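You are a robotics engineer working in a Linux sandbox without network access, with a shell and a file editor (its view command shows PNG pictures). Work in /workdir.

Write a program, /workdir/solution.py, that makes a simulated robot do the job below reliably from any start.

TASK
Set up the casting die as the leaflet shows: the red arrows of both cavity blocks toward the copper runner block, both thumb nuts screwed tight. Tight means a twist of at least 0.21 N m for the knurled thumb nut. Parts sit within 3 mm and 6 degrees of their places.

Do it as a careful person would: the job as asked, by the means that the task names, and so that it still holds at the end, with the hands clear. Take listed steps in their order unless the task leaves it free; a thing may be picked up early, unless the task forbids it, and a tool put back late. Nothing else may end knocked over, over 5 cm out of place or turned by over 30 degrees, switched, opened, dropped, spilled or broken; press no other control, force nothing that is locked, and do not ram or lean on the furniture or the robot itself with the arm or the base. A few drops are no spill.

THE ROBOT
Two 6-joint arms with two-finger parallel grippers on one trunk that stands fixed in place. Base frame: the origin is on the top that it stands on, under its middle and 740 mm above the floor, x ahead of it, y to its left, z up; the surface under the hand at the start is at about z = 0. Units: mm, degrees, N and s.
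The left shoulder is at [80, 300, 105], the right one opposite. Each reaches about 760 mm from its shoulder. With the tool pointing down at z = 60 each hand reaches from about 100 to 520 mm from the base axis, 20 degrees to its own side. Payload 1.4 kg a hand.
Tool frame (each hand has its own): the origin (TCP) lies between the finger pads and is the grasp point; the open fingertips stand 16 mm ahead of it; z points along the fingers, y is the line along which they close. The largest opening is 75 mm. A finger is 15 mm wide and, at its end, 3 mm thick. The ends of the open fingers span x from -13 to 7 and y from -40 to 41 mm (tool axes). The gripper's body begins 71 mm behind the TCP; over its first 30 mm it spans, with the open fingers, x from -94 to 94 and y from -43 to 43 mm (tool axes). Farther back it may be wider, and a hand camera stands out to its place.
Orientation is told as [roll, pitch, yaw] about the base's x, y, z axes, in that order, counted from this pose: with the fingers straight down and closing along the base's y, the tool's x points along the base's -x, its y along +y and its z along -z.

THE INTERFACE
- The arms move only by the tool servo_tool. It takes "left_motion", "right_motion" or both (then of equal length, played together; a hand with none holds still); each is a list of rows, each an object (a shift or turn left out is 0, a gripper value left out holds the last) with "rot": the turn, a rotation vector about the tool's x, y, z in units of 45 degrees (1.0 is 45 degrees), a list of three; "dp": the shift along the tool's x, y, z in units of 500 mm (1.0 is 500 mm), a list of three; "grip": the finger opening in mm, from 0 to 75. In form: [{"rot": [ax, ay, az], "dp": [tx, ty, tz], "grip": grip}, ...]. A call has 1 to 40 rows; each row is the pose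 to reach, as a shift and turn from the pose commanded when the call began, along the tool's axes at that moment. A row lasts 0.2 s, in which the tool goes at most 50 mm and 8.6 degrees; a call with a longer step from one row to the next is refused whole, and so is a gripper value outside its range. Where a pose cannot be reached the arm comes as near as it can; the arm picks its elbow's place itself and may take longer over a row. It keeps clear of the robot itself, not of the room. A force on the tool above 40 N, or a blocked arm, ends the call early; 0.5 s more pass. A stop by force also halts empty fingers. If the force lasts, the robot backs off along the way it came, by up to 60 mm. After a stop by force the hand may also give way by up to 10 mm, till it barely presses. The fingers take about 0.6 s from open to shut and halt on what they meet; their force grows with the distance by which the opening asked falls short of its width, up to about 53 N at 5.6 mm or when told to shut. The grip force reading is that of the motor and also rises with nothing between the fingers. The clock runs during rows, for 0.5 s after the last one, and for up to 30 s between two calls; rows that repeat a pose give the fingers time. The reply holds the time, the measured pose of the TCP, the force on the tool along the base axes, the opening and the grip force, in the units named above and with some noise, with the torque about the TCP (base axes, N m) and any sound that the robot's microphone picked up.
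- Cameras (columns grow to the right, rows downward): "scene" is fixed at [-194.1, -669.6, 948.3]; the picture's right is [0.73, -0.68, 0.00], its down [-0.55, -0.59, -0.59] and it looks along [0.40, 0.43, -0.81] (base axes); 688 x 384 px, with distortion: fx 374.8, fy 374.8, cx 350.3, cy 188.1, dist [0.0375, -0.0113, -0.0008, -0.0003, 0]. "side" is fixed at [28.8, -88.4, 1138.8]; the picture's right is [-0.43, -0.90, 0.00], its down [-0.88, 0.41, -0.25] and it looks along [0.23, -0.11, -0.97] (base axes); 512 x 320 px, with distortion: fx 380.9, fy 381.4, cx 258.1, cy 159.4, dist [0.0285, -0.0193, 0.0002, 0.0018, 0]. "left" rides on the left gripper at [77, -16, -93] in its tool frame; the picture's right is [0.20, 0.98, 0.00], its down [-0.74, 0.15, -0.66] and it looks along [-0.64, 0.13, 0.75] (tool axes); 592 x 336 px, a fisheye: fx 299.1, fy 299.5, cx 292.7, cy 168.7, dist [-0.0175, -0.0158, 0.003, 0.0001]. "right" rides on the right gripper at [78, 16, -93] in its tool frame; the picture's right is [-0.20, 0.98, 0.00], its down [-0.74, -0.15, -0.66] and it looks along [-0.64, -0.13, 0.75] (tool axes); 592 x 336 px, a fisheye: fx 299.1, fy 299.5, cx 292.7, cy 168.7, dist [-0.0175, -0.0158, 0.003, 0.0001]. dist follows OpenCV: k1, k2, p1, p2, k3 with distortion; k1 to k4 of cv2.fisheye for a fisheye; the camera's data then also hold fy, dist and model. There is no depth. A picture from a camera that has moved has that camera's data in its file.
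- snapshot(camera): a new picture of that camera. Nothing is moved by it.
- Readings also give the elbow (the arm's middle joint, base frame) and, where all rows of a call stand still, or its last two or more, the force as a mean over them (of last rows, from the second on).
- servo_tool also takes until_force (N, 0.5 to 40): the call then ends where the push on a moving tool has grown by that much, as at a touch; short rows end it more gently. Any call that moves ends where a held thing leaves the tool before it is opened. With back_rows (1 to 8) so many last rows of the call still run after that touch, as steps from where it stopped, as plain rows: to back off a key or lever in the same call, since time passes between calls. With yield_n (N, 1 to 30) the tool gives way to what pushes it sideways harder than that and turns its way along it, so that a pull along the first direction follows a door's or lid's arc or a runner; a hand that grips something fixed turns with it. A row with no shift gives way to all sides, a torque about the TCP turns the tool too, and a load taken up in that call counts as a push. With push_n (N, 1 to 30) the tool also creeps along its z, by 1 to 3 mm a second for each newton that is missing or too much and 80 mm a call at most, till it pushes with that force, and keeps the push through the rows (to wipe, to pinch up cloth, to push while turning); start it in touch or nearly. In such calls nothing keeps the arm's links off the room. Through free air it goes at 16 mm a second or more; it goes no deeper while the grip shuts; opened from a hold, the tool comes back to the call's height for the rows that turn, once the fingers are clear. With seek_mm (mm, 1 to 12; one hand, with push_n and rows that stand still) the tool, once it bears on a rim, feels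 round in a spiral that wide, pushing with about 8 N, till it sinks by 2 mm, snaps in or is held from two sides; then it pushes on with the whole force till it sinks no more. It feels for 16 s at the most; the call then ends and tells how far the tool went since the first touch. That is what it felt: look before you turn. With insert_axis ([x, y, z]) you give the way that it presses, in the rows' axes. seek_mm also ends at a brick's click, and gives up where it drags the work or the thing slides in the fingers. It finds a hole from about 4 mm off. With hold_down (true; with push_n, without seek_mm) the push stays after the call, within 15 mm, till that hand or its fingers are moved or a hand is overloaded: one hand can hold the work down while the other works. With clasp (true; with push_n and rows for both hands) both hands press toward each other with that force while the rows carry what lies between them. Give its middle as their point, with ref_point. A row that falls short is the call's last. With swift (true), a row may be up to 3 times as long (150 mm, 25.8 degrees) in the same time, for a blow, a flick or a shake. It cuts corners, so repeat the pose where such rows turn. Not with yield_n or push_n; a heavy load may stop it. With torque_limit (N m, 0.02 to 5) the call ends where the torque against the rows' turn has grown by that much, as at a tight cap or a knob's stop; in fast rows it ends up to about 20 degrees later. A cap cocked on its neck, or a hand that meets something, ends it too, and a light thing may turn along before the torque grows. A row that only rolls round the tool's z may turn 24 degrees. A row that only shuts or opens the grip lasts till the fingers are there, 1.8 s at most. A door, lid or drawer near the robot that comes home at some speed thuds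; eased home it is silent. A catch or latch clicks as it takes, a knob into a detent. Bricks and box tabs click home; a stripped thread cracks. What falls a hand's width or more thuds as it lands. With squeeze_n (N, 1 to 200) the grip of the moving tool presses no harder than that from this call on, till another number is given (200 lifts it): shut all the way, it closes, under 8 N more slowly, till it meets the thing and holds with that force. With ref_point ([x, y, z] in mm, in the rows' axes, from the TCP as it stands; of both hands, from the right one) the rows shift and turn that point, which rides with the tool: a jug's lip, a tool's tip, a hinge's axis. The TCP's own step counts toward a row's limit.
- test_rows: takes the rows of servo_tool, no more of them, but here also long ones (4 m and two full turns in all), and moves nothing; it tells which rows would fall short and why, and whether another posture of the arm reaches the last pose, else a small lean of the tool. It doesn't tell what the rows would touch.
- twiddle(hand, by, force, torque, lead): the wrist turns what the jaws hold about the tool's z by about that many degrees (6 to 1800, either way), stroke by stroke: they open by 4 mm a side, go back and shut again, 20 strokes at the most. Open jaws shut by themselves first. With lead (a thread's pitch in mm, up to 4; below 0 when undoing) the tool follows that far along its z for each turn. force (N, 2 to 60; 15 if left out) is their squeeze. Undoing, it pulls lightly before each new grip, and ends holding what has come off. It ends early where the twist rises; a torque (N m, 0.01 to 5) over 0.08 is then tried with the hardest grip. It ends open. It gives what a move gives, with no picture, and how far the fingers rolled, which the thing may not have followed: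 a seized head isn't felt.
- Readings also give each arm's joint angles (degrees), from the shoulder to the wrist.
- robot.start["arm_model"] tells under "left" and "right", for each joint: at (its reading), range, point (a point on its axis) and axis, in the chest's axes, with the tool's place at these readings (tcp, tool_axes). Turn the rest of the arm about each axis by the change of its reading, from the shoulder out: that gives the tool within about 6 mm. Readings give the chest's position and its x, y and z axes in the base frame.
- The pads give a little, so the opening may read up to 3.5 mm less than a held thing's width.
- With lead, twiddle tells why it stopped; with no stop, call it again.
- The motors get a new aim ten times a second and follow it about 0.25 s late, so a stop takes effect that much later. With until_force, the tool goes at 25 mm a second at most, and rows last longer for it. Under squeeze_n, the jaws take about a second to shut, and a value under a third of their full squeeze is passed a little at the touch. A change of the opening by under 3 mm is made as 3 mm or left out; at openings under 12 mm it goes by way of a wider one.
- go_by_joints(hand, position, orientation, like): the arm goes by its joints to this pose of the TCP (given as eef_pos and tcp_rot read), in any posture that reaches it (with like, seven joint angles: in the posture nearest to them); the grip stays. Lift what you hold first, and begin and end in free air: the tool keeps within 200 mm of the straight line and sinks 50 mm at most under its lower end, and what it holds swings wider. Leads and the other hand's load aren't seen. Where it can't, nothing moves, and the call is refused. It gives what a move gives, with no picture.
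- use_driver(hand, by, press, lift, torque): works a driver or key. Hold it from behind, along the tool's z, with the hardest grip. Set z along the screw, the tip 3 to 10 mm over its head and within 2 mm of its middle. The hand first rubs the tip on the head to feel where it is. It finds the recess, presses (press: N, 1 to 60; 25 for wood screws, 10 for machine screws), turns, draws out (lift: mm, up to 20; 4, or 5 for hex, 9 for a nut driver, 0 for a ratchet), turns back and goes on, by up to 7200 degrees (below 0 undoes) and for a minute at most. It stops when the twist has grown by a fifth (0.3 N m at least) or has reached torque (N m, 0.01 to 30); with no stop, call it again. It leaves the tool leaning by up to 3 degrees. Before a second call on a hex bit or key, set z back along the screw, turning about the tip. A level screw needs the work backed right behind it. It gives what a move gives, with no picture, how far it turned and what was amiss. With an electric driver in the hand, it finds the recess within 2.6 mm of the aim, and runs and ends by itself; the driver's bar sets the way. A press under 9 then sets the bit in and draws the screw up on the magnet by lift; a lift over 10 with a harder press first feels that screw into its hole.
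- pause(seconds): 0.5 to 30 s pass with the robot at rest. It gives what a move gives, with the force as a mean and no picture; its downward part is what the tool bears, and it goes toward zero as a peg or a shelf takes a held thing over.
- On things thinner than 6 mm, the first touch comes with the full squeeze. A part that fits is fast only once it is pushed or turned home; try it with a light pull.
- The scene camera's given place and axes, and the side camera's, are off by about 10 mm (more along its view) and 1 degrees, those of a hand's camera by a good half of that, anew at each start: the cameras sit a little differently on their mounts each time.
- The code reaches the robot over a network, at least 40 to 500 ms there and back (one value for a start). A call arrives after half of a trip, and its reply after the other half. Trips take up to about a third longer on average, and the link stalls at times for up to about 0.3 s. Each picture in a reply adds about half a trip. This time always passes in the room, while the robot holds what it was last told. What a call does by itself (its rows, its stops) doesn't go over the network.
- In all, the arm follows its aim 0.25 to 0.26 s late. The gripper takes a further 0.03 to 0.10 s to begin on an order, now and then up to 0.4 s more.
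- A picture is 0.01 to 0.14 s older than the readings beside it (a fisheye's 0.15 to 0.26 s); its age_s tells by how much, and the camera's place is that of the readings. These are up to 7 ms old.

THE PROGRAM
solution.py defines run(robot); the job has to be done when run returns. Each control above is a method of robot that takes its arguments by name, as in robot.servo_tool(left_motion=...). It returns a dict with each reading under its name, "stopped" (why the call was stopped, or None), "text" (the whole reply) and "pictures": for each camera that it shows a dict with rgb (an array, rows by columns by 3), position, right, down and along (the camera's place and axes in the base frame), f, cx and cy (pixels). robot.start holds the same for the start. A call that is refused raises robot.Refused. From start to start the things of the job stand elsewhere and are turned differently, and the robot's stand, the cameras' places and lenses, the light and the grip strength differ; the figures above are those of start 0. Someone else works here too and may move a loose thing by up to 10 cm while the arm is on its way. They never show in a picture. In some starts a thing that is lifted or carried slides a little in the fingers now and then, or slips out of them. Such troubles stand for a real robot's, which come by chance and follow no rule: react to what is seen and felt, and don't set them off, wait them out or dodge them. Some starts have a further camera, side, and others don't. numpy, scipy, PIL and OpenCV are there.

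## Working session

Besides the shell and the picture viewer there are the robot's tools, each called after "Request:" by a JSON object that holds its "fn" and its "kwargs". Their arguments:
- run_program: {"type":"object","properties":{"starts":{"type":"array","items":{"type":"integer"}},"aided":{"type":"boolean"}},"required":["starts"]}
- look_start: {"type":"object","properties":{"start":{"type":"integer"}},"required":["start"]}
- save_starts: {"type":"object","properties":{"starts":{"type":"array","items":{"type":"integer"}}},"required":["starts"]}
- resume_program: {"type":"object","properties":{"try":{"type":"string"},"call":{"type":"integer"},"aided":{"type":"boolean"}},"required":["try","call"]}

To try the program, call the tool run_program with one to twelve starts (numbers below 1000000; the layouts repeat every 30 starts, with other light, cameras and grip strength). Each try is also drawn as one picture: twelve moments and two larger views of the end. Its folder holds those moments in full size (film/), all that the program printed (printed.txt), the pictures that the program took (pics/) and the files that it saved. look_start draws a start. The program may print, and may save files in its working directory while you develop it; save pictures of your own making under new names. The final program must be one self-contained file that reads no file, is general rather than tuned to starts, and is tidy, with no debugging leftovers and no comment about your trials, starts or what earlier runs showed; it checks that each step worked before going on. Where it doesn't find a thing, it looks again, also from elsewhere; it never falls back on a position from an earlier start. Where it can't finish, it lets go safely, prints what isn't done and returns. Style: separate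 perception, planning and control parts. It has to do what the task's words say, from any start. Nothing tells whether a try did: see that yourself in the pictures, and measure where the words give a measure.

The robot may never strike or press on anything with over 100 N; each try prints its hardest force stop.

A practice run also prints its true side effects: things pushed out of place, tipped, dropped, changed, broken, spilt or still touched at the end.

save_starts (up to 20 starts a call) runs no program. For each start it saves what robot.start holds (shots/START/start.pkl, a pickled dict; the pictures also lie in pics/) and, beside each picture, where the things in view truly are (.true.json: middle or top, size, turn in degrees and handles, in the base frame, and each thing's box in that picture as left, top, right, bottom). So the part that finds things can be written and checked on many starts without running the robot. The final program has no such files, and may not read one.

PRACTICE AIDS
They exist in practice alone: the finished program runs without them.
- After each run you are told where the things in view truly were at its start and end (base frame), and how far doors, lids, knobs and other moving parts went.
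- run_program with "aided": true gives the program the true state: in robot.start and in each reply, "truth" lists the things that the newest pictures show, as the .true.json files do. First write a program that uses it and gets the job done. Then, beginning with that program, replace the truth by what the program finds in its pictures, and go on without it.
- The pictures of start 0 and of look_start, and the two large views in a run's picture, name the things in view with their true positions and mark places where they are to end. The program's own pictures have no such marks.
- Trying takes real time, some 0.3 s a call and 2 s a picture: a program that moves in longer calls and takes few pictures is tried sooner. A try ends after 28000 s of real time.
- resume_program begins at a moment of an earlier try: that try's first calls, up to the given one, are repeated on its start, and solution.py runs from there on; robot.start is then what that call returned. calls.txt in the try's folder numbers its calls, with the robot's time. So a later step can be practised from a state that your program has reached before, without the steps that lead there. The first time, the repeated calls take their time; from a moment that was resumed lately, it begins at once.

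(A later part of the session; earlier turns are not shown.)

```bash
cd /workdir && cat src/38_eyes.py src/36_finder.py
```

```text
# ======================================================================================
# Perception: keeping the world up to date
# ======================================================================================


def backed(sightings):
    """Each sighting with its score raised by the best two that agree with it from other pictures."""
    for sighting in sightings:
        others = sorted((other.score for other in sightings
                         if other.kind is sighting.kind and other.rest == sighting.rest and other.picture is not sighting.picture
                         and length(other.middle - sighting.middle) < 9), reverse=True)
        yield sighting, sighting.score + 0.25 * sum(others[:2])


class Eyes:
    """Reads pictures into the world."""

    def __init__(self, world):
        self.world = world

    def enter(self, picture):
        """Sets the world to the picture's posture and blinds the pixels that the fingers cover."""
        world, side = self.world, picture.side
        world.set_posture(side, *picture.posture)
        view = world.view(side, world.fingers[side])[0]
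        fingers = picture.silhouette(finger_shape(picture.gap, inverse(view)[:3, 3]), view)
        picture.blind = (cv2.dilate(fingers, np.ones((5, 5))) | picture.rim) > 0
        picture.grey = (cv2.erode(fingers, np.ones((9, 9))) > picture.rim)

    def find_fingers(self, picture):
        """Learns from the fingers' outlines how the camera sits on the hand."""
        world, side = self.world, picture.side
        world.set_posture(side, *picture.posture)
        picture.blind = picture.rim > 0
        picture.blind[285:] = True
        view, covariance = world.expect(side, world.fingers[side])
        shape = finger_shape(picture.gap, inverse(view)[:3, 3])
        shape.solids = []
        start = view
        for scale in (1.0, 0.2):
            start = start @ from_twist(Edges(picture, shape, start, ()).search(covariance * scale, 45))
        world.absorb(side, world.fingers[side], match_shape(picture, shape, view, covariance, start=start))

    def blockers(self, picture, view, kind, body=None):
        """The followed bodies that may hide a part of a thing, with their poses in the camera's frame."""
        camera = inverse(self.world.camera(picture.side)[0])
        middle, found = apply(view, kind.middle), []
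        for other in self.world.bodies:
            other_view = camera @ self.world.pose(other)
            centre = apply(other_view, other.kind.middle)
            share = np.clip(centre @ middle / (middle @ middle), 0, 1)
            if other is not body and length(centre - share * middle) < (length(kind.size) + length(other.kind.size)) / 2:
                found.append((other.kind.shape, other_view))
        return found

    def match(self, picture, body):
        """Matches a body where it is expected, and farther round if that fits badly; None if it hardly shows."""
        best = None
        for leeway in (0, 0.9):
            view, covariance = self.world.expect(picture.side, body, leeway)
            middle = apply(view, body.kind.middle)
            if middle[2] < 0.3 * length(middle) or length(middle) > 520:
                return None
            match = match_shape(picture, body.kind.shape, view, covariance, self.blockers(picture, view, body.kind, body))
            if match and (match.seen > 0.3 or match.count > 40) and (not best or match.support > best.support + 0.08):
                best = match
            if not best or best.support > 0.66:
                break
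        return best

    def follow(self, picture, bodies):
        """Takes in where the picture shows these bodies. Returns whether it does, for each that it ought to show."""
        shown = {}
        for body in bodies:
            match = self.match(picture, body)
            if match:
                shown[body] = (match.support * body.trust > body.kind.least_support
                               and self.world.absorb(picture.side, body, match))
                if shown[body] and body.kind is CAVITY and body.parent is None and tilt_of(self.world.pose(body)) < 20:
                    self.read_arrows(picture, body)
        return shown

    def covered(self, picture, bodies):
        """The pixels of these bodies, with a margin."""
        camera, mask = inverse(self.world.camera(picture.side)[0]), np.zeros_like(picture.rim)
        for body in bodies:
            view = camera @ self.world.pose(body)
            if view[2, 3] > 0.3 * length(view[:3, 3]):
                mask |= picture.silhouette(body.kind.shape, view)
        return cv2.dilate(mask, np.ones((5, 5))) > 0

    def sight(self, picture, kinds, fallen=False, widest=3.5, deviation=ON_BENCH):
        """Everything in the picture that may be a thing of these kinds."""
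        world, sightings = self.world, []
        camera, colours = world.camera(picture.side)[0], picture.colours(picture.grey)
        taken = self.covered(picture, [body for body in world.bodies if body.kind not in LANDMARKS])
        colours = {name: mask & ~taken for name, mask in colours.items()}
        for kind in kinds:
            for patch, rest in itertools.product(patches(colours[kind.colour]), kind.rests[:None if fallen else kind.usual]):
                floor = self.floor_under(picture, camera, patch, kind)
                score, pose = place_outline(picture, camera, colours, patch, kind, rest, floor, widest) or (0, None)
                for pose in kind.lookalikes(rest, pose) if score else []:
                    view, covariance = world.expect_at(picture.side, kind, pose, deviation)
                    match = match_shape(picture, kind.shape, view, covariance, within=4 if kind in LANDMARKS else 2)
                    if match:
                        sightings.append(Sighting(kind, rest, pose, score * match.support, picture, match, deviation))
        return sightings

    def floor_under(self, picture, camera, patch, kind):
        """The height of what a thing lies on: the bench or one of the big things."""
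        floor = 0.0
        for body in self.world.bodies if kind not in LANDMARKS else []:
            if body.kind in LANDMARKS:
                pose = self.world.pose(body)
                top = pose[2, 3] + body.kind.size[2]
                spot = on_level(camera, picture.rays(patch[:, 0].mean(axis=0)), top + min(kind.size) * 0.6)
                if np.all(np.abs(apply(inverse(pose), (*spot, top))[:2]) < np.array(body.kind.size[:2]) / 2):
                    floor = max(floor, top)
        return floor

    def take_landmarks(self, pictures, kinds):
        """Starts following the big things, best sightings first; they also reveal the arms' errors."""
        world, sightings = self.world, []
        for picture in pictures if kinds else []:
            self.enter(picture)
            sightings += self.sight(picture, kinds)
        for sighting in sorted(sightings, key=lambda sighting: -sighting.match.support * sighting.match.seen):
            if sighting.match.support > 0.58 and sighting.match.seen > 0.5:
                self.enter(sighting.picture)
                self.confirm((world.of_kind(sighting.kind) or [world.add(sighting.kind, sighting.pose)])[0], sighting)

    def confirm(self, body, sighting):
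        """Takes a sighting in as one of this body, which may be followed half a turn round."""
        match = sighting.match
        if (inverse(sighting.pose) @ self.world.pose(body))[0, 0] < 0:
            flip = adjoint(turn(z=180))
            match = replace(match, view=match.view @ turn(z=180), information=flip.T @ match.information @ flip,
                            pull=flip.T @ match.pull)
        self.world.absorb(sighting.picture.side, body, match)

    def adopt(self, sighting):
        """Starts following what was sighted."""
        self.enter(sighting.picture)
        body = self.world.add(sighting.kind, sighting.pose, None, sighting.deviation)
        self.confirm(body, sighting)
        return body

    def calibrate(self, side, pictures):
        """Lays the big things on their colours in all of an arm's pictures at once, however wrong its readings are."""
        world, scenes = self.world, []
        slots = slice(world.errors[side]["offset"].start, world.errors[side]["base"].stop)
        for picture in (picture for picture in pictures if picture.side == side):
            self.enter(picture)
            colours = picture.colours(picture.grey)
            for body in world.bodies:
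                view, slopes = world.view(side, body)
                if body.kind in LANDMARKS and length(view[:3, 3]) < 520 and view[2, 3] > 0.3 * length(view[:3, 3]):
                    scenes.append((picture, body, view, slopes[:, slots], colours[body.kind.colour]))

        def merit(guesses):
            return sum(colour_fit(picture, body.kind, view, guesses @ slopes.T, mask)
                       for picture, body, view, slopes, mask in scenes) / len(scenes) ** 0.5

        if not scenes:
            return
        guess, matches = narrow_down([merit] * 8, world.covariance[slots, slots]), []
        for picture, body, view, slopes, _ in scenes:
            self.enter(picture)
            view = view @ from_twist(slopes @ guess)
            blockers = self.blockers(picture, view, body.kind, body)
            matches.append((match_shape(picture, body.kind.shape, view, world.expect(side, body)[1], blockers, within=4),
                            picture, body))
        for match, picture, body in sorted((each for each in matches if each[0]), key=lambda each: -each[0].support):
            if match.support > 0.55 and match.seen > 0.3:
                self.enter(picture)
                world.absorb(side, body, match)

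    def sight_all(self, pictures, kinds, **manner):
        """The sightings in these pictures with their backing, the best first."""
        sightings = []
        for picture in pictures if kinds else []:
            self.enter(picture)
            sightings += [sighting for sighting in self.sight(picture, kinds, **manner) if self.vacant(sighting)]
        return sorted(backed(sightings), key=lambda pair: -pair[1])

    def take_loose(self, pictures, kinds):
        """Adds the missing bodies of these kinds that the pictures show best."""
        for sighting, backing in self.sight_all(pictures, kinds):
            if backing > 0.42 and self.world.missing([sighting.kind]) and self.vacant(sighting):
                self.adopt(sighting)

    def take_stray(self, pictures, kind):
        """Adds a missing body, however it lies; the rival sightings are each tried against all pictures."""
        for manner in ({}, {"widest": 60}, {"deviation": ASLANT}):
            rivals = []
            for sighting, _ in self.sight_all(pictures, [kind], fallen=True, **manner):
                if len(rivals) < 14 and sighting.score > 0.12 and not any(sighting.resembles(rival) for rival in rivals):
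                    rivals.append(sighting)
            verdicts = [(*self.trial(rival, pictures), rival) for rival in rivals]
            verdicts = [verdict for verdict in verdicts if verdict[1] > kind.least_support + 0.05]
            if verdicts:
                return self.adopt(max(verdicts, key=lambda verdict: verdict[0])[2])
        return None

    def trial(self, sighting, pictures):
        """How much speaks for a sighting in the pictures taken nearest to it, and its mean support there."""
        def distance(picture):
            return length(self.world.chains[picture.side].pose(picture.posture[0])[:3, 3] - sighting.middle)

        evidence, worth = 0.0, 1e-9
        with self.world.supposing():
            body = self.adopt(sighting)
            for picture in sorted(pictures, key=distance)[:4]:
                self.enter(picture)
                match = self.match(picture, body)
                if match:
                    fits = match.support > 0.3 and self.world.absorb(picture.side, body, match)
                    evidence, worth = evidence + match.worth * min(match.support, 1 if fits else 0.3), worth + match.worth
        return (evidence - 0.3 * worth) * (1.0 if any(sighting.rest) else 1.08), evidence / worth

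    def vacant(self, sighting):
        """Whether neither the robot nor a followed body is where this thing was sighted."""
        middle, world = sighting.middle, self.world
        if length(middle[:2]) < 55 or any(chain.radius(middle) < 55 for chain in world.chains.values()):
            return False
        for body in world.bodies:
            outside = np.abs(apply(inverse(world.pose(body)), middle) - body.kind.middle) - np.array(body.kind.size) / 2
            if outside.max() < min(sighting.kind.size) * 0.3:
                return False
        return True

    def take_pillars(self, pictures):
        """Looks into each hole of the stand for the pillars that are still missing."""
        world = self.world
        for stand in world.of_kind(STAND) if world.missing([PILLAR]) else []:
            spots = [world.pose(stand) @ shift(x, 0, STAND_FLOOR) for x in STAND_HOLES]
            supports = [[] for _ in spots]
            for picture in pictures:
                self.enter(picture)
                view, covariance = world.expect(picture.side, stand)
                for x, support in zip(STAND_HOLES, supports):
                    spot = shift(x, 0, STAND_FLOOR)
                    carry = adjoint(inverse(spot))
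                    doubt = carry @ covariance @ carry.T + doubt_about(PILLAR, spot, IN_STAND)
                    match = match_shape(picture, PILLAR.shape, view @ spot, doubt, [(STAND.shape, view)])
                    if match and match.seen > 0.5 and length(match.view[:3, 3]) < 420:
                        support.append(match.support)
            scores = [np.sum(support) / (len(support) + 0.3) for support in supports]
            for index in np.argsort(scores)[::-1]:
                taken = any(length((world.pose(body) - spots[index])[:3, 3]) < 20 for body in world.of_kind(PILLAR))
                if scores[index] > 0.24 and not taken and world.missing([PILLAR]):
                    world.add(PILLAR, spots[index], stand, IN_STAND)

    def read_arrows(self, picture, body):
        """Votes on which end of a cavity block its red arrows are at, and turns its frame to them."""
        view = self.world.view(picture.side, body)[0]
        redness = cv2.GaussianBlur(np.log((picture.rgb[..., 0] + 6) / (picture.rgb[..., 1] + 6)), (0, 0), 1.0)
        top = CAVITY.shape.points * (0.8, 0.8, 0) + (0, 0, CAVITY.size[2])
        plain = np.median(picture.lookup(redness, picture.project(apply(view, top))))
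        for end in (1, -1):
            pixels = picture.project(apply(view, ARROW_SPOTS * (end, 1, 1)))
            red = (picture.lookup(redness, pixels) - plain > 0.15)[picture.shows(pixels)]
            body.arrow_votes += end * (2 * red.sum() - len(red))
        if body.arrow_votes < 0:
            self.world.flip(body)
            body.arrow_votes *= -1
# ======================================================================================
# Perception: finding things that are not followed yet
# ======================================================================================


@dataclass
class Sighting:
    kind: Kind
    rest: tuple
    pose: np.ndarray
    score: float
    picture: Picture
    match: Match
    deviation: np.ndarray

    @property
    def middle(self):
        return apply(self.pose, self.kind.middle)

    def resembles(self, other):
        return self.rest == other.rest and length(self.middle - other.middle) < 5 and self.pose[:3, 2] @ other.pose[:3, 2] > 0.9


def on_level(camera, rays, z):
    """Where rays given in the camera's frame meet a level plane."""
    rays = rays @ camera[:3, :3].T
    return camera[:2, 3] + rays[..., :2] * ((z - camera[2, 3]) / np.minimum(rays[..., 2], -0.05))[..., None]


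def patches(mask, least=25):
    """The outlines of a mask's connected patches."""
    mask = cv2.morphologyEx(mask.astype(np.uint8), cv2.MORPH_CLOSE, np.ones((3, 3)))
    contours, _ = cv2.findContours(cv2.morphologyEx(mask, cv2.MORPH_OPEN, np.ones((2, 2))),
                                   cv2.RETR_EXTERNAL, cv2.CHAIN_APPROX_NONE)
    return [contour for contour in contours if cv2.contourArea(contour) >= least]


def shadow_of(kind, pose, eye, level):
    """The outline that a thing throws on a level plane as seen from `eye`."""
    corners = apply(pose, kind.shape.corners[kind.shape.corners[:, 2] <= kind.size[2] + 0.1])
    points = eye[:2] + (corners[:, :2] - eye[:2]) * ((level - eye[2]) / (corners[:, 2:] - eye[2]))
    return cv2.convexHull(points.astype(np.float32))[:, 0]


def colour_fit(picture, kind, view, twists, mask):
    """For each twist of a big thing, how well its top lies on its colour and the bench round it beside that."""
    half = np.array(kind.size) / 2
    grid = np.array(list(itertools.product(np.linspace(-1, 1, 7), (-1, 1), (0,))))
    ends = np.array([(-1, 0, 0), (1, 0, 0)])
    inside = np.vstack([grid, ends]) * (half - 7) + (0, 0, kind.size[2])
    points = np.vstack([inside, np.vstack([grid, ends]) * (half + 8 + kind.size[2])])
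    moved = points + twists[:, None, :3] + np.cross(twists[:, None, 3:] * RAD, points)
    verdicts = np.where(picture.blind, 0, np.where(mask, 1, -1)).astype(np.int8)
    verdicts = picture.lookup(verdicts, picture.project(apply(view, moved)))
    return verdicts[:, :len(inside)].mean(axis=1) - np.maximum(verdicts[:, len(inside):], 0).mean(axis=1)


def place_outline(picture, camera, colours, patch, kind, rest, floor, widest):
    """Slides and turns a thing's outline over a patch of its colour: the best pose and its score, or None.

    The patch may be up to `widest` times as large as the outline.
    """
    eye, level = camera[:3, 3], apply(kind.resting(rest, 0, 0, 0, floor), kind.middle)[2]
    border = on_level(camera, picture.rays(patch[:, 0]), level)
    middle = (border.min(axis=0) + border.max(axis=0)) / 2
    area = cv2.contourArea(shadow_of(kind, kind.resting(rest, *middle, 0, floor), eye, level))
    share = cv2.contourArea(border.astype(np.float32)) / area
    if length(middle - eye[:2]) > 2.2 * (eye[2] - level) or not 0.3 < share < widest:
        return None

    cell = area ** 0.5 / 18
    reach = int((length(kind.size) * 0.5 + kind.size[2] * 0.6) / cell) + 4
    low, high = border.min(axis=0) - reach * cell, border.max(axis=0) + reach * cell
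    grid = np.stack(np.meshgrid(*(np.arange(a, b, cell) for a, b in zip(low, high)), [level]), axis=-1)[:, :, 0]
    pixels = picture.project(apply(inverse(camera), grid))
    filled = cv2.drawContours(colours[kind.colour].astype(np.uint8), [patch], 0, 1, -1) > 0
    inside = picture.sample(np.select([filled, colours["wood"], picture.blind], [1, -1, 0], -0.2).astype(np.float32), pixels)
    outside = picture.sample(np.select([filled, colours["wood"], picture.blind], [-1, 1, 0], 0.5).astype(np.float32), pixels)

    yaws = np.arange(0, 360 if kind.round else 180, 4 if kind in LANDMARKS else 12)
    if kind.round and rest[0] % 180 == 0:
        yaws = yaws[:1]
    best = (0.0, None)
    for yaw in yaws:
        outline = (shadow_of(kind, kind.resting(rest, *middle, yaw, floor), eye, level) - middle) / cell + reach
        core = cv2.fillConvexPoly(np.zeros((2 * reach + 1,) * 2, np.float32), (outline * 16 + 0.5).astype(np.int32), 1, shift=4)
        ring = cv2.dilate(core, np.ones((7, 7))) - core
        scores = (cv2.matchTemplate(inside, core / core.sum(), cv2.TM_CCORR)
                  + cv2.matchTemplate(outside, ring / max(ring.sum(), 1), cv2.TM_CCORR)) / 2
        _, score, _, place = cv2.minMaxLoc(scores)
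        if score > best[0]:
            best = (score, kind.resting(rest, *(low + (np.array(place) + reach) * cell), yaw, floor))
    return best if best[0] > 0.4 else None
```

```bash
cd /workdir && cat src/34_world.py && cat src/00_head.py src/10_geometry.py | grep -v '^$'
```

```text
# ======================================================================================
# Perception: the filter
# ======================================================================================

SIDES = ("left", "right")
FRICTION_LAG = np.array([0.35, 0.95, 1.0, 0.6, 0.65, 0.6])

# What keeps an arm's true pose from its readings: (mean, standard deviation) of six numbers each.
ARM_ERRORS = {
    "offset": (0, [1.7, 0.7, 0.7, 2.8, 2, 2.8]),
    "base": ([0, 0, -1, 0, -0.9, 0], [2, 2, 3, 0.4, 0.5, 0.7]),
    "mount": (0, [3.5, 3.5, 8, 0.4, 0.4, 0.4]),
    "backlash": ([-0.13, -0.02, 0, -0.03, -0.16, -0.25], [0.04, 0.02, 0.02, 0.04, 0.05, 0.08]),
    "sag": ([0, 0.8, 0.5, 4, 4, 4], [0.01, 0.5, 0.5, 2, 2, 2]),
    "play": (0, [0.06, 0.03, 0.03, 0.07, 0.09, 0.13]),
}
MODEL_DOUBT = np.diag(np.square([0.15, 0.15, 0.2, 0.2, 0.2, 0.1]))
ON_BENCH = np.array([10, 10, 0.1, 0.1, 0.1, 6])
ASLANT = np.array([10, 10, 6, 10, 10, 6])
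SLID = np.array([4.0, 0.4, 4.0, 1.5, 10.0, 1.5])
IN_STAND = np.array([0.7, 0.7, 0.3, 1.2, 1.2, 0.1])


def opposite(side):
    return SIDES[side == "left"]


def doubt_about(kind, pose, deviation, axes=None):
    """The covariance of a pose that may shift along and turn about given axes through the thing's middle."""
    frame = np.eye(4) if axes is None else axes.copy()
    frame[:3, 3] = apply(pose, kind.middle)
    spread = adjoint(inverse(pose) @ frame) * deviation
    return spread @ spread.T


class Body:
    """A thing whose pose is followed. It rests on the bench (no parent), on a body or in a hand (a side)."""

    def __init__(self, kind, slot):
        self.kind, self.slot = kind, slot
        self.parent, self.origin = None, np.eye(4)
        self.fitted = False
        self.arrow_votes = 0
        self.trust = 1.0         # grows when it was missed in vain; then less support will do


class World:
    """A Kalman filter over the errors of both arms and the poses of all bodies."""

    def __init__(self, chains, mounts):
        self.chains, self.mounts = chains, mounts
        self.mean, self.covariance = np.zeros(0), np.zeros((0, 0))
        self.errors = {side: {name: self.allot(*prior) for name, prior in ARM_ERRORS.items()} for side in SIDES}
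        self.trunk = trunk_shape([chain.foot for chain in chains.values()])
        self.postures = {}
        self.bodies = []
        self.fingers = {side: Body(None, self.allot(0, 0.3)) for side in SIDES}
        for side, fingers in self.fingers.items():
            fingers.parent = side

    def allot(self, mean, deviation):
        slot = slice(len(self.mean), len(self.mean) + 6)
        self.mean, self.covariance = np.pad(self.mean, (0, 6)), np.pad(self.covariance, (0, 6))
        self.reset(slot, mean, np.diag(np.ones(6) * np.square(deviation)))
        return slot

    def reset(self, slot, mean, covariance):
        self.mean[slot] = mean
        self.covariance[slot] = self.covariance[:, slot] = 0
        self.covariance[slot, slot] = covariance

    def add(self, kind, pose, parent=None, deviation=ON_BENCH):
        body = Body(kind, self.allot(0, 1))
        self.bodies.append(body)
        self.put(body, pose, parent, deviation)
        return body

    def put(self, body, pose, parent=None, deviation=ON_BENCH, axes=None):
        """Starts a body afresh at a pose in the base frame; `deviation` is along the base's axes or `axes`."""
        body.parent, body.origin = parent, inverse(self.frame(parent)[0]) @ pose
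        self.reset(body.slot, 0, doubt_about(body.kind, pose, deviation, axes))

    @contextlib.contextmanager
    def supposing(self):
        """What is learnt in here is forgotten afterwards."""
        kept = self.mean.copy(), self.covariance.copy(), dict(self.postures), list(self.bodies)
        yield
        self.mean, self.covariance, self.postures, self.bodies = kept

    def shake(self, body, deviation):
        """Allows that a body has moved a little."""
        self.covariance[body.slot, body.slot] += doubt_about(body.kind, self.pose(body), deviation)

    def flip(self, body):
        """Turns a body's frame half round about its z."""
        change = np.eye(len(self.mean))
        change[body.slot, body.slot] = adjoint(turn(z=180))
        body.origin = body.origin @ turn(z=180)
        self.mean, self.covariance = change @ self.mean, change @ self.covariance @ change.T

    def of_kind(self, kind):
        return [body for body in self.bodies if body.kind is kind]

    def missing(self, kinds):
        return [kind for kind in kinds if len(self.of_kind(kind)) < kind.count]

    def lose(self, body):
        """Stops following a body; its origin keeps where it was last."""
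        self.put(body, self.pose(body))
        self.bodies.remove(body)

    def set_posture(self, side, joints, lag):
        """Tells where an arm is now. The play in its joints is partly kept over a short move."""
        if side in self.postures:
            kept = np.exp(-np.abs(joints - self.postures[side][0]) / 1.5)
            slot, scale = self.errors[side]["play"], np.ones(len(self.mean))
            scale[slot] = kept
            self.mean *= scale
            self.covariance *= np.outer(scale, scale)
            self.covariance[slot, slot] += np.diag((1 - kept ** 2) * np.square(ARM_ERRORS["play"][1]))
        self.postures[side] = (np.array(joints), np.clip(lag / FRICTION_LAG, -1, 1))

    def true_forward(self, side, joints, lag=0.0):
        """The tool's true pose at these readings, and the twists of the joints."""
        return self.tool_at(side, joints, lag)[:2]

    def solve(self, side, target, seed=None, margin=3.0):
        """The readings at which the tool truly is at `target`, or None."""
        chain = self.chains[side]
        if seed is None:
            seed = chain.solve(target, margin=-12) if chain.radius(target[:3, 3]) < 720 else None
        return None if seed is None else chain.solve(target, seed, lambda joints: self.true_forward(side, joints), margin)

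    def tool_at(self, side, joints, lag):
        chain, errors = self.chains[side], {name: self.mean[slot] for name, slot in self.errors[side].items()}
        pose, twists = chain.forward(joints)
        x, y, _ = apply(pose, (-30, 0, -90))
        levers = -(twists[2] / RAD + twists[3] * y - twists[4] * x) / 1000
        pose, twists = chain.forward(joints + errors["offset"] + errors["backlash"] * lag + errors["sag"] * levers
                                     + errors["play"])
        base = shift(*chain.foot) @ from_twist(errors["base"]) @ shift(*-chain.foot)
        return base @ pose, adjoint(base) @ twists, levers

    def frame(self, owner):
        """The pose of the bench, a hand or a body, and its twists for a change of each number in the filter."""
        slopes = np.zeros((6, len(self.mean)))
        if owner is None:
            return np.eye(4), slopes
        if owner in SIDES:
            (joints, lag), slots = self.postures[owner], self.errors[owner]
            pose, twists, levers = self.tool_at(owner, joints, lag)
            slopes[:, slots["offset"]] = slopes[:, slots["play"]] = twists
            slopes[:, slots["backlash"]], slopes[:, slots["sag"]] = twists * lag, twists * levers
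            slopes[:, slots["base"]] = adjoint(shift(*self.chains[owner].foot))
            return pose, slopes
        pose, slopes = self.frame(owner.parent)
        return self.chained(pose @ owner.origin, slopes, owner.slot)

    def chained(self, pose, slopes, slot):
        moved = pose @ from_twist(self.mean[slot])
        pivot = pose.copy()
        pivot[:3, 3] = moved[:3, 3]
        slopes[:, slot] = adjoint(pivot)
        return moved, slopes

    def pose(self, owner):
        return self.frame(owner)[0]

    def camera(self, side):
        pose, slopes = self.frame(side)
        return self.chained(pose @ self.mounts[side], slopes, self.errors[side]["mount"])

    def view(self, side, body):
        """A body's pose in a camera's frame, and its slopes in the body's own frame."""
        (camera, camera_slopes), (pose, slopes) = self.camera(side), self.frame(body)
        return inverse(camera) @ pose, adjoint(inverse(pose)) @ (slopes - camera_slopes)

    def leeway(self, side, body):
        """What may put a body well off where a camera expects it: it slid in the hand, or the joints played."""
        more = np.zeros_like(self.covariance)
        if body.parent == side and body.kind:
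            more[body.slot, body.slot] = doubt_about(body.kind, self.pose(body), SLID, self.pose(side))
        else:
            slot = self.errors[side]["play"]
            more[slot, slot] = np.diag(np.square(ARM_ERRORS["play"][1])) * 49
        return more

    def expect(self, side, body, leeway=0.0):
        """A body's pose in a camera's frame and its covariance, with a share of the leeway."""
        view, slopes = self.view(side, body)
        return view, slopes @ (self.covariance + leeway ** 2 * self.leeway(side, body)) @ slopes.T

    def expect_at(self, side, kind, pose, deviation):
        """Like `expect`, for a thing that is not followed yet."""
        camera, slopes = self.camera(side)
        slopes = adjoint(inverse(pose)) @ slopes
        return inverse(camera) @ pose, slopes @ self.covariance @ slopes.T + doubt_about(kind, pose, deviation)

    def make_room_for(self, side, body, match):
        """Allows as much of the leeway as a match needs; False if even all of it can't explain the match."""
        for share in (0, 0.3, 0.6, 1):
            view, covariance = self.expect(side, body, share)
            urge = match.pull + match.information @ to_twist(inverse(view) @ match.view)
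            spread = match.information + match.information @ (covariance + MODEL_DOUBT) @ match.information
            if urge @ np.linalg.solve(spread + 1e-3 * np.eye(6), urge) < (16 if share < 1 else 30):
                self.covariance += share ** 2 * self.leeway(side, body)
                return True
        return False

    def absorb(self, side, body, match):
        """Takes a match in, as an iterated Kalman step, unless it is too surprising."""
        if not self.make_room_for(side, body, match):
            return False
        before = self.mean.copy()
        for _ in range(3):
            view, slopes = self.view(side, body)
            shared = self.covariance @ slopes.T
            gain = shared @ np.linalg.inv(np.eye(6) + match.information @ slopes @ shared)
            misfit = to_twist(inverse(match.view) @ view) + slopes @ (before - self.mean)
            self.mean = before + gain @ (match.pull - match.information @ misfit)
        self.covariance -= gain @ match.information @ shared.T
        self.covariance = (self.covariance + self.covariance.T) / 2
        return True

    def loosen(self, factor):
        """Forgets some of what was learnt, so that new pictures count for more."""
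        self.covariance *= factor
"""Sets up the casting die as the leaflet shows, with two soft-jointed arms and their hand cameras.
The file has these parts:
  geometry    poses and twists
  models      the shapes of the parts and of the hand, the arm's kinematics
  perception  finding things in pictures; one filter that holds their places and the arms' errors
  planning    grasps, free paths and places to put a part down
  control     moving the arms in spite of their friction, gripping, fitting and screwing
  job         the leaflet's steps, each one checked
Units are mm, degrees and N. Poses are 4 x 4 matrices; a twist is a shift and a rotation vector.
"""
import contextlib
import itertools
import re
from dataclasses import dataclass, replace
from functools import cached_property, lru_cache, partial
import cv2
import numpy as np
from scipy.spatial import ConvexHull
from scipy.spatial.distance import cdist
from scipy.spatial.transform import Rotation
class Trouble(Exception):
    """A step did not go as planned; `lost` is a body whose place is no longer known."""
    def __init__(self, message, lost=None):
        super().__init__(message)
        self.lost = lost
class Stuck(Trouble):
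    """A trouble that another try would not mend."""
# ======================================================================================
# Geometry
# ======================================================================================
RAD = np.pi / 180
TOOL_DOWN = np.diag([-1.0, 1.0, -1.0, 1.0])
def shift(x=0.0, y=0.0, z=0.0):
    pose = np.eye(4)
    pose[:3, 3] = x, y, z
    return pose
def turn(x=0.0, y=0.0, z=0.0):
    pose = np.eye(4)
    pose[:3, :3] = cv2.Rodrigues(np.array([x, y, z], float) * RAD)[0]
    return pose
def flat(x, y, yaw, z=0.0):
    return shift(x, y, z) @ turn(z=yaw)
def from_twist(twist):
    pose = turn(*twist[3:])
    pose[:3, 3] = twist[:3]
    return pose
def to_twist(pose):
    return np.concatenate([pose[:3, 3], Rotation.from_matrix(pose[:3, :3]).as_rotvec(degrees=True)])
def from_axes(position, axes):
    pose = shift(*position)
    pose[:3, :3] = Rotation.from_matrix(np.array(axes, float).T).as_matrix()
    return pose
def inverse(pose):
    result = np.eye(4)
    result[:3, :3] = pose[:3, :3].T
    result[:3, 3] = -pose[:3, :3].T @ pose[:3, 3]
    return result
def apply(pose, points):
    return np.asarray(points, float) @ pose[:3, :3].T + pose[:3, 3]
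def skew(v):
    return np.array([[0, -v[2], v[1]], [v[2], 0, -v[0]], [-v[1], v[0], 0]])
def adjoint(pose):
    """The matrix that tells a twist given in the frame `pose` in that frame's parent."""
    result = np.zeros((6, 6))
    result[:3, :3] = result[3:, 3:] = pose[:3, :3]
    result[:3, 3:] = skew(pose[:3, 3]) @ pose[:3, :3] * RAD
    return result
def yaw_of(pose):
    return np.arctan2(pose[1, 0], pose[0, 0]) / RAD
def tilt_of(pose):
    return np.arccos(np.clip(pose[2, 2], -1, 1)) / RAD
def wrap(angle, period=360.0):
    return (angle + period / 2) % period - period / 2
def length(vector):
    return float(np.linalg.norm(vector))
def heading(angle):
    return np.array([np.cos(angle * RAD), np.sin(angle * RAD)])
def tool_attitude(yaw, pitch):
    """The tool pointing down, then tipped about its closing line; below 0 it points ahead."""
    return turn(z=yaw) @ turn(y=pitch) @ TOOL_DOWN
```

```bash
cd /workdir && cat src/20_chain.py src/39_bench.py && sed -n 1,255p src/22_shapes.py | grep -v '^$'
```

```text
# ======================================================================================
# Models: the arm
# ======================================================================================

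MOVING_JOINTS = [0, 1, 3, 4, 5, 6]


class Chain:
    """An arm's nominal kinematics."""

    def __init__(self, start, side):
        model = start["arm_model"][side]
        chest = np.array([0.0, 0.0, start["chest position"][2]])
        self.rest = np.array(model["at"])[MOVING_JOINTS]
        self.limits = np.array(model["range"])[MOVING_JOINTS]
        self.points = np.array(model["point"])[MOVING_JOINTS] + chest
        axes = np.array(model["axis"])[MOVING_JOINTS]
        self.axes = axes / np.linalg.norm(axes, axis=1, keepdims=True)
        self.tool = from_axes(model["tcp"] + chest, model["tool_axes"])
        self.foot = np.append(self.points[0, :2], 0.0)
        self.screws = np.hstack([np.cross(self.points, self.axes), self.axes])
        self.generators = np.zeros((6, 4, 4))
        for generator, screw in zip(self.generators, self.screws):
            generator[:3, :3], generator[:3, 3] = skew(screw[3:]), screw[:3]
        self.squares = self.generators @ self.generators

    def links(self, joints):
        """How far each link is displaced from where it is at the rest angles."""
        angles = ((joints - self.rest) * RAD)[:, None, None]
        steps = np.eye(4) + np.sin(angles) * self.generators + (1 - np.cos(angles)) * self.squares
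        return np.array(list(itertools.accumulate(steps, np.matmul)))

    def pose(self, joints):
        return self.links(joints)[-1] @ self.tool

    def forward(self, joints):
        """The tool's pose, and the twist that a degree of each joint gives it (base frame)."""
        links = self.links(joints)
        axes = np.einsum("jab,jb->ja", links[:, :3, :3], self.axes)
        x, y, z = (np.einsum("jab,jb->ja", links[:, :3, :3], self.points) + links[:, :3, 3]).T
        u, v, w = axes.T
        moments = np.array([y * w - z * v, z * u - x * w, x * v - y * u])
        return links[-1] @ self.tool, np.vstack([moments * RAD, axes.T])

    def spine(self, joints):
        """Points along the links from the shoulder to the wrist."""
        links = self.links(joints)
        knots = (np.einsum("jab,jb->ja", links[:, :3, :3], self.points) + links[:, :3, 3])[1:]
        return np.vstack([np.linspace(a, b, count) for a, b, count in zip(knots, knots[1:], (7, 7, 3, 2))])

    def slack(self, joints):
        """How far the joints are from their limits."""
        return min((joints - self.limits[:, 0]).min(), (self.limits[:, 1] - joints).min())

    def bearing(self, point):
        return np.arctan2(point[1] - self.foot[1], point[0] - self.foot[0]) / RAD

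    def radius(self, point):
        return length(point[:2] - self.foot[:2])

    def guess(self, target):
        bearing = self.bearing(target[:3, 3])
        roll = wrap(yaw_of(target @ turn(z=90)) - 90 - bearing)
        reach = self.radius(target[:3, 3]) - 250
        return np.array([bearing * self.axes[0, 2], 10 + reach / 5, 105 - reach / 4, 65, 90, roll * self.axes[5, 2]])

    def solve(self, target, seed=None, forward=None, margin=4.0):
        """The joint angles that bring the tool to `target`, or None."""
        joints = self.guess(target) if seed is None else np.array(seed, float)
        weights = np.array([1, 1, 1, 3, 3, 3.0])
        for _ in range(25):
            pose, twists = (forward or self.forward)(joints)
            error = to_twist(inverse(pose) @ target) * weights
            if np.abs(error).max() < 0.01:
                return joints if self.slack(joints) > margin else None
            jacobian = adjoint(inverse(pose)) @ twists * weights[:, None]
            step = np.linalg.solve(jacobian.T @ jacobian + 0.002 * np.eye(6), jacobian.T @ error)
            joints = joints + step * min(1.0, 30 / np.abs(step).max())
        return None

    def steps(self, start, end, stride=36.0):
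        """The straight way between two postures, in steps of at most `stride` and a sixth of that in degrees."""
        poses = [self.pose(joints) for joints in np.linspace(start, end, 5)]
        twists = np.array([to_twist(inverse(a) @ b) for a, b in zip(poses, poses[1:])])
        pace = 4 * max(np.linalg.norm(twists[:, :3], axis=1).max(), 6 * np.linalg.norm(twists[:, 3:], axis=1).max())
        return np.linspace(start, end, 2 + int(pace / stride))[1:]

    def polar(self, bearing, radius, height, roll=0.0, pitch=0.0):
        """A tool pose told from the arm's foot."""
        return shift(*(self.foot[:2] + radius * heading(bearing)), height) @ tool_attitude(bearing + roll, pitch)
class Bench:
    """A map of where the bench's wood shows, and of where something stands that is not followed."""

    CELL = 10.0

    def __init__(self):
        self.xs, self.ys = np.arange(-250, 850, self.CELL), np.arange(-1100, 1100, self.CELL)
        self.cells = np.stack(np.meshgrid(self.xs, self.ys, [0.0], indexing="ij"), axis=-1)[:, :, 0]
        self.wood = np.zeros(self.cells.shape[:2], bool)
        self.other, self.top = np.zeros_like(self.wood), np.zeros_like(self.wood)
        self.heights = np.zeros(self.wood.shape)
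        self.ahead, self.right, self.left = 450.0, -420.0, 420.0

    def forget(self):
        self.wood[:] = self.other[:] = False

    def take(self, picture, eyes):
        camera = inverse(eyes.world.camera(picture.side)[0])
        covered = cv2.dilate((picture.blind | eyes.covered(picture, eyes.world.bodies)).astype(np.uint8), np.ones((3, 3))) > 0
        wood = cv2.medianBlur(picture.colours(picture.grey)["wood"].astype(np.uint8), 5) > 0
        points = apply(camera, self.cells)
        pixels = picture.project(points)
        seen = (np.linalg.norm(points, axis=2) < 620) & ~picture.lookup(covered, pixels)
        self.wood |= seen & picture.lookup(wood, pixels)
        self.other |= seen & ~picture.lookup(wood, pixels)
        self.top = cv2.morphologyEx(self.wood.astype(np.uint8), cv2.MORPH_OPEN, np.ones((3, 3))) > 0
        if self.top.any():
            x, y, _ = self.cells[self.top].T
            self.ahead = max(np.percentile(x, 99.5), 450)
            self.right, self.left = min(np.percentile(y, 0.3), -420), max(np.percentile(y, 99.7), 420)

    def find_clutter(self, world):
        """Gives what is neither wood nor followed a height; the wider it is, the higher it may be.

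        Its front may lean back, but its sides are taken to be upright.
        """
        clutter = self.other & ~self.wood
        for foot, reach in [(chain.foot, (60, 125)) for chain in world.chains.values()] + [(np.zeros(3), (70, 70))]:
            clutter &= np.any(np.abs(self.cells - foot)[..., :2] > reach, axis=2)
        clutter[self.xs < 100] = False
        clutter = cv2.morphologyEx(clutter.astype(np.uint8), cv2.MORPH_OPEN, np.ones((2, 2)))
        clutter = cv2.morphologyEx(clutter, cv2.MORPH_CLOSE, np.ones((4, 4))) * (clutter | ~self.top)
        depth = cv2.distanceTransform(clutter, cv2.DIST_L2, 3) * self.CELL
        depth = np.where(self.cells[..., 0] > 400, cv2.dilate(depth, np.ones((1, 25))), depth)
        self.heights = np.where(clutter, np.minimum(10 + 2.2 * depth, 330), 0)

    def index(self, points):
        return tuple(np.round((points[..., axis] - values[0]) / self.CELL).astype(int).clip(0, len(values) - 1)
                     for axis, values in enumerate((self.xs, self.ys)))

    def room(self, points):
        """How far points are from the walls behind and beside the bench, and from unknown things on it."""
        heights = self.heights[self.index(points)]
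        over = np.where(heights > 0, points[:, 2] - heights, np.inf)
        return min(over.min(), self.ahead - points[:, 0].max() + 10, points[:, 1].min() - self.right + 10,
                   self.left - points[:, 1].max() + 10)

    def bare(self, radius):
        """The places round which the wood shows for so far."""
        wood = cv2.morphologyEx(self.wood.astype(np.uint8), cv2.MORPH_CLOSE, np.ones((2, 2)))
        return self.cells[cv2.distanceTransform(wood, cv2.DIST_L2, 3) * self.CELL > radius]
# ======================================================================================
# Models: the parts and the hand
# ======================================================================================
class Shape:
    """Edges to match in pictures, and convex solids that hide edges and stand in the way."""
    def __init__(self):
        self.points, self.tangents = np.zeros((0, 3)), np.zeros((0, 3))
        self.flanks = np.zeros((0, 5))
        self.solids, self.pieces = [], []
        self.corners = np.zeros((0, 3))
    def line(self, start, end, spacing=2.5):
        start, end = np.array(start, float), np.array(end, float)
        count = max(2, round(length(end - start) / spacing))
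        points = start + np.outer((np.arange(count) + 0.5) / count, end - start)
        self.points = np.vstack([self.points, points])
        self.tangents = np.vstack([self.tangents, np.tile((end - start) / length(end - start), (count, 1))])
    def loop(self, corners, spacing=2.5):
        for start, end in zip(corners, corners[1:] + corners[:1]):
            self.line(start, end, spacing)
    def rectangle(self, x0, x1, half_width, z, spacing=2.5):
        self.loop([(x0, -half_width, z), (x1, -half_width, z), (x1, half_width, z), (x0, half_width, z)], spacing)
    def circle(self, radius, z, x=0.0, y=0.0):
        angles = np.linspace(0, 2 * np.pi, max(12, round(radius * 2.5)), endpoint=False)
        cos, sin, zero = np.cos(angles), np.sin(angles), np.zeros(len(angles))
        self.points = np.vstack([self.points, np.column_stack([x + radius * cos, y + radius * sin, zero + z])])
        self.tangents = np.vstack([self.tangents, np.column_stack([-sin, cos, zero])])
    def solid(self, corners):
        self.solids.append(np.unique(ConvexHull(corners).equations.round(5), axis=0))
        self.pieces.append(np.array(corners, float))
        self.corners = np.vstack([self.corners, corners])
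    def box(self, x0, x1, y0, y1, z0, z1):
        self.solid(list(itertools.product((x0, x1), (y0, y1), (z0, z1))))
    def block(self, half_length, half_width, height, spacing=2.5):
        """The twelve edges of a block."""
        self.rectangle(-half_length, half_length, half_width, height, spacing)
        self.rectangle(-half_length, half_length, half_width, 0, spacing * 1.5)
        for x, y in itertools.product((-half_length, half_length), (-half_width, half_width)):
            self.line((x, y, 0), (x, y, height), spacing)
    def frame(self, half_length, half_width, slot_length, slot_width, z0, z1):
        """The four solid walls round a slot."""
        for side in (1, -1):
            self.box(side * slot_length, side * half_length, -half_width, half_width, z0, z1)
            self.box(-half_length, half_length, side * slot_width, side * half_width, z0, z1)
    def drum(self, radius, z0, z1, x=0.0, y=0.0, top_radius=None):
        """A solid of revolution, whose outline in a picture depends on where it is seen from."""
        top_radius = top_radius or radius
        count = max(2, round((z1 - z0) / 3))
        for share in (np.arange(count) + 0.5) / count:
            flank = (x, y, z0 + (z1 - z0) * share, radius + (top_radius - radius) * share,
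                     (top_radius - radius) / (z1 - z0))
            self.flanks = np.vstack([self.flanks, flank])
        self.solid([(*(r * heading(angle) + (x, y)), z)
                    for angle in range(0, 360, 24) for r, z in ((radius, z0), (top_radius, z1))])
    def edges(self, eye):
        """Points and directions of the edges and outlines that are in sight from `eye`."""
        x, y, z, radius, slope = self.flanks.T
        toward = np.arctan2(eye[1] - y, eye[0] - x)
        aside = np.arccos(np.clip((radius + slope * (eye[2] - z)) / np.hypot(eye[0] - x, eye[1] - y), -1, 1))
        points, tangents = [self.points], [self.tangents]
        for angle in (toward + aside, toward - aside):
            cos, sin = np.cos(angle), np.sin(angle)
            points.append(np.column_stack([x + radius * cos, y + radius * sin, z]))
            tangents.append(np.column_stack([slope * cos, slope * sin, np.ones(len(z))]))
        points, tangents = np.vstack(points), np.vstack(tangents)
        seen = ~self.hides(points, eye)
        return points[seen], tangents[seen]
    def hides(self, points, eye, grown=-0.15):
        hidden = np.zeros(len(points), bool)
        for planes in self.solids:
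            outside = points @ planes[:, :3].T + planes[:, 3] - grown
            rate = (eye - points) @ planes[:, :3].T
            crossing = -outside / np.where(np.abs(rate) < 1e-9, 1e-9, rate)
            enters = np.where(rate < 0, crossing, 0).max(axis=1).clip(0)
            leaves = np.where(rate >= 0, crossing, 1).min(axis=1).clip(None, 1)
            hidden |= enters < leaves
        return hidden
    def distance(self, points):
        """A lower bound of each point's distance from the solids; below 0 inside."""
        return np.min([(points @ planes[:, :3].T + planes[:, 3]).max(axis=1) for planes in self.solids], axis=0)
    @cached_property
    def probes(self):
        """Points spread over the solids' surfaces."""
        points = [self.corners]
        for corners in self.pieces:
            for a, b in {tuple(sorted(pair)) for face in ConvexHull(corners).simplices
                         for pair in itertools.combinations(face, 2)}:
                points.append(np.linspace(corners[a], corners[b], 2 + int(length(corners[a] - corners[b]) / 9)))
        points = np.vstack(points)
        return points[np.unique(np.round(points / 5), axis=0, return_index=True)[1]]
    @cached_property
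    def bounds(self):
        return self.corners.min(axis=0), self.corners.max(axis=0)
    def nearest(self, points, limit):
        """The least distance of these points from the solids, or `limit` if that is less."""
        near = points[np.all((points > self.bounds[0] - limit) & (points < self.bounds[1] + limit), axis=1)]
        return min(limit, self.distance(near).min()) if len(near) else limit
STUD_X, STUD_TOP, PILLAR_X = 97.0, 90.0, 120.0
STAND_HOLES, STAND_FLOOR = (-85.0, -35.0, 35.0, 85.0), 4.0
def bolster_shape():
    shape = Shape()
    shape.block(135, 45, 22, spacing=5)
    shape.rectangle(-84.85, 84.85, 25.4, 22, spacing=4)
    shape.rectangle(-14.45, 14.45, 25.4, 10, spacing=5)
    shape.frame(135, 45, 84.85, 25.4, 0, 22)
    shape.box(-135, 135, -45, 45, 0, 10)
    for side in (1, -1):
        shape.rectangle(side * 14.45, side * 84.85, 25.4, 16, spacing=5)
        shape.box(side * 14.45, side * 84.85, -45, 45, 0, 16)
        shape.circle(5.3, 22, x=side * PILLAR_X)
        shape.drum(3.9, 22, STUD_TOP - 1, x=side * STUD_X)
    return shape
def stand_shape():
    shape = Shape()
    shape.block(110, 26, 22, spacing=5)
    shape.box(-110, 110, -26, 26, 0, 22)
    return shape
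def plate_shape():
    shape = Shape()
    shape.block(132, 26, 12, spacing=5)
    shape.box(-132, 132, -26, 26, 0, 12)
    shape.circle(8.2, 12)
    for side in (1, -1):
        shape.circle(5.3, 12, x=side * PILLAR_X)
        shape.circle(4.8, 12, x=side * STUD_X)
    return shape
def copper_shape():
    shape = Shape()
    shape.block(14, 25, 38)
    shape.circle(4.6, 38)
    shape.box(-14, 14, -25, 25, 0, 38)
    return shape
ARROW_SPOTS = np.array([[28.0, 16.5, 20.0], [28.0, -16.5, 20.0]])
def cavity_shape():
    shape = Shape()
    shape.block(34.9, 24.7, 20)
    shape.rectangle(-19, 19, 8, 17.8)
    shape.frame(34.9, 24.7, 19, 8, 0, 17.8)
    shape.frame(34.9, 24.7, 25, 16, 0, 20)
    shape.box(-34.9, 34.9, -24.7, 24.7, 0, 12)
    return shape
def core_shape():
    shape = Shape()
    shape.rectangle(-18.7, 18.7, 7.7, 0)
    shape.rectangle(-18.7, 18.7, 7.7, 17.5)
    shape.rectangle(-17.2, 17.2, 6.2, 19)
    for x, y in itertools.product((-18.7, 18.7), (-7.7, 7.7)):
        shape.line((x, y, 0), (x, y, 17.5))
    shape.solid([(sx * x, sy * y, z) for sx in (1, -1) for sy in (1, -1)
                 for x, y, z in ((18.7, 7.7, 0), (18.7, 7.7, 17.5), (17.2, 6.2, 19))])
    return shape
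def cover_shape():
    shape = Shape()
    shape.block(34.55, 24.9, 12)
    shape.rectangle(-19.2, 19.2, 8.2, 12)
    shape.rectangle(-19.2, 19.2, 8.2, 0)
    shape.frame(34.55, 24.9, 19.2, 8.2, 0, 12)
    return shape
def turned_shape(steps, *bores):
    """A round part from its steps (radius, foot, top, radius at the top) and its bore's radii at top and foot."""
    shape = Shape()
    for radius, z0, z1, top_radius in steps:
        shape.drum(radius, z0, z1, top_radius=top_radius)
    for radius, z in {(r, z) for r0, z0, z1, r1 in steps for r, z in ((r0, z0), (r1, z1))}:
        shape.circle(radius, z)
    for radius, z in zip(bores, (steps[-1][2], 0)):
        shape.circle(radius, z)
    return shape
OPEN, FINGERTIP = 75.0, 15.7
FINGER_BACK = np.array([[6.67, 2.88, 15.36], [6.81, 7.55, -11.87], [6.91, 25.95, -56.09]])
FINGER_PAD = np.array([[6.58, 0.05, 15.75], [-4.35, -0.04, 15.6], [-17.18, 0.02, 1.8], [-72.06, 3.55, -59.98]])
def finger_shape(gap, eye):
    """The two fingers in the tool's frame, with the edges of their outlines as seen from `eye`."""
    shape = Shape()
    for side in (1, -1):
        back, pad = ((points + (0, gap / 2, 0)) * (1, side, 1) for points in (FINGER_BACK, FINGER_PAD))
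        outline = [*back[::-1], *(pad if side * eye[1] < gap / 2 - 4 else pad[:1])]
        for start, end in zip(outline, outline[1:]):
            shape.line(start + (end - start) * 0.05, end - (end - start) * 0.05, spacing=4)
        for corners in ([(6.7, 3, FINGERTIP), (-4.4, 3, FINGERTIP), (6.8, 7.6, -12), (-30, 7.6, -12)],
                        [(6.8, 7.6, -12), (-30, 7.6, -12), (7, 27, -55), (7, 27, -70), (-80, 27, -70)]):
            corners = np.vstack([corners, np.array(corners) * (1, 0, 1)])
            shape.solid((corners + (0, gap / 2, 0)) * (1, side, 1))
    shape.box(-94, 20, -70, 70, -101, -68)
    return shape
@lru_cache
def hand_shape(gap):
    """The fingers, the gripper's body and its camera."""
    shape = Shape()
    for corners in finger_shape(gap, (0, 0, 0)).pieces[:-1]:
        shape.solid(corners)
    shape.box(-94, 20, -50, 50, -140, -71)
    shape.box(20, 36, -40, 40, -140, -76)
    shape.solid([(x, y, z) for y in (-32, 32) for x, z in ((20, -140), (20, -110), (84, -81), (102, -99), (86, -118))])
    return shape
def mast_shape():
    shape = Shape()
    shape.drum(60, 0, 60)
    shape.drum(42, 60, 115)
    shape.solid([(*(30 * heading(angle) + (x, 0)), z) for angle in range(0, 360, 45) for x, z in ((0, 115), (-120, 600))])
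    return shape
def trunk_shape(feet):
    """The robot's mast and the feet of its arms."""
    shape = mast_shape()
    for x, y, _ in feet:
        shape.box(x - 36, x + 36, y - 100, y + 100, 0, 6)
        shape.drum(36, 0, 120, x, y)
    return shape
```

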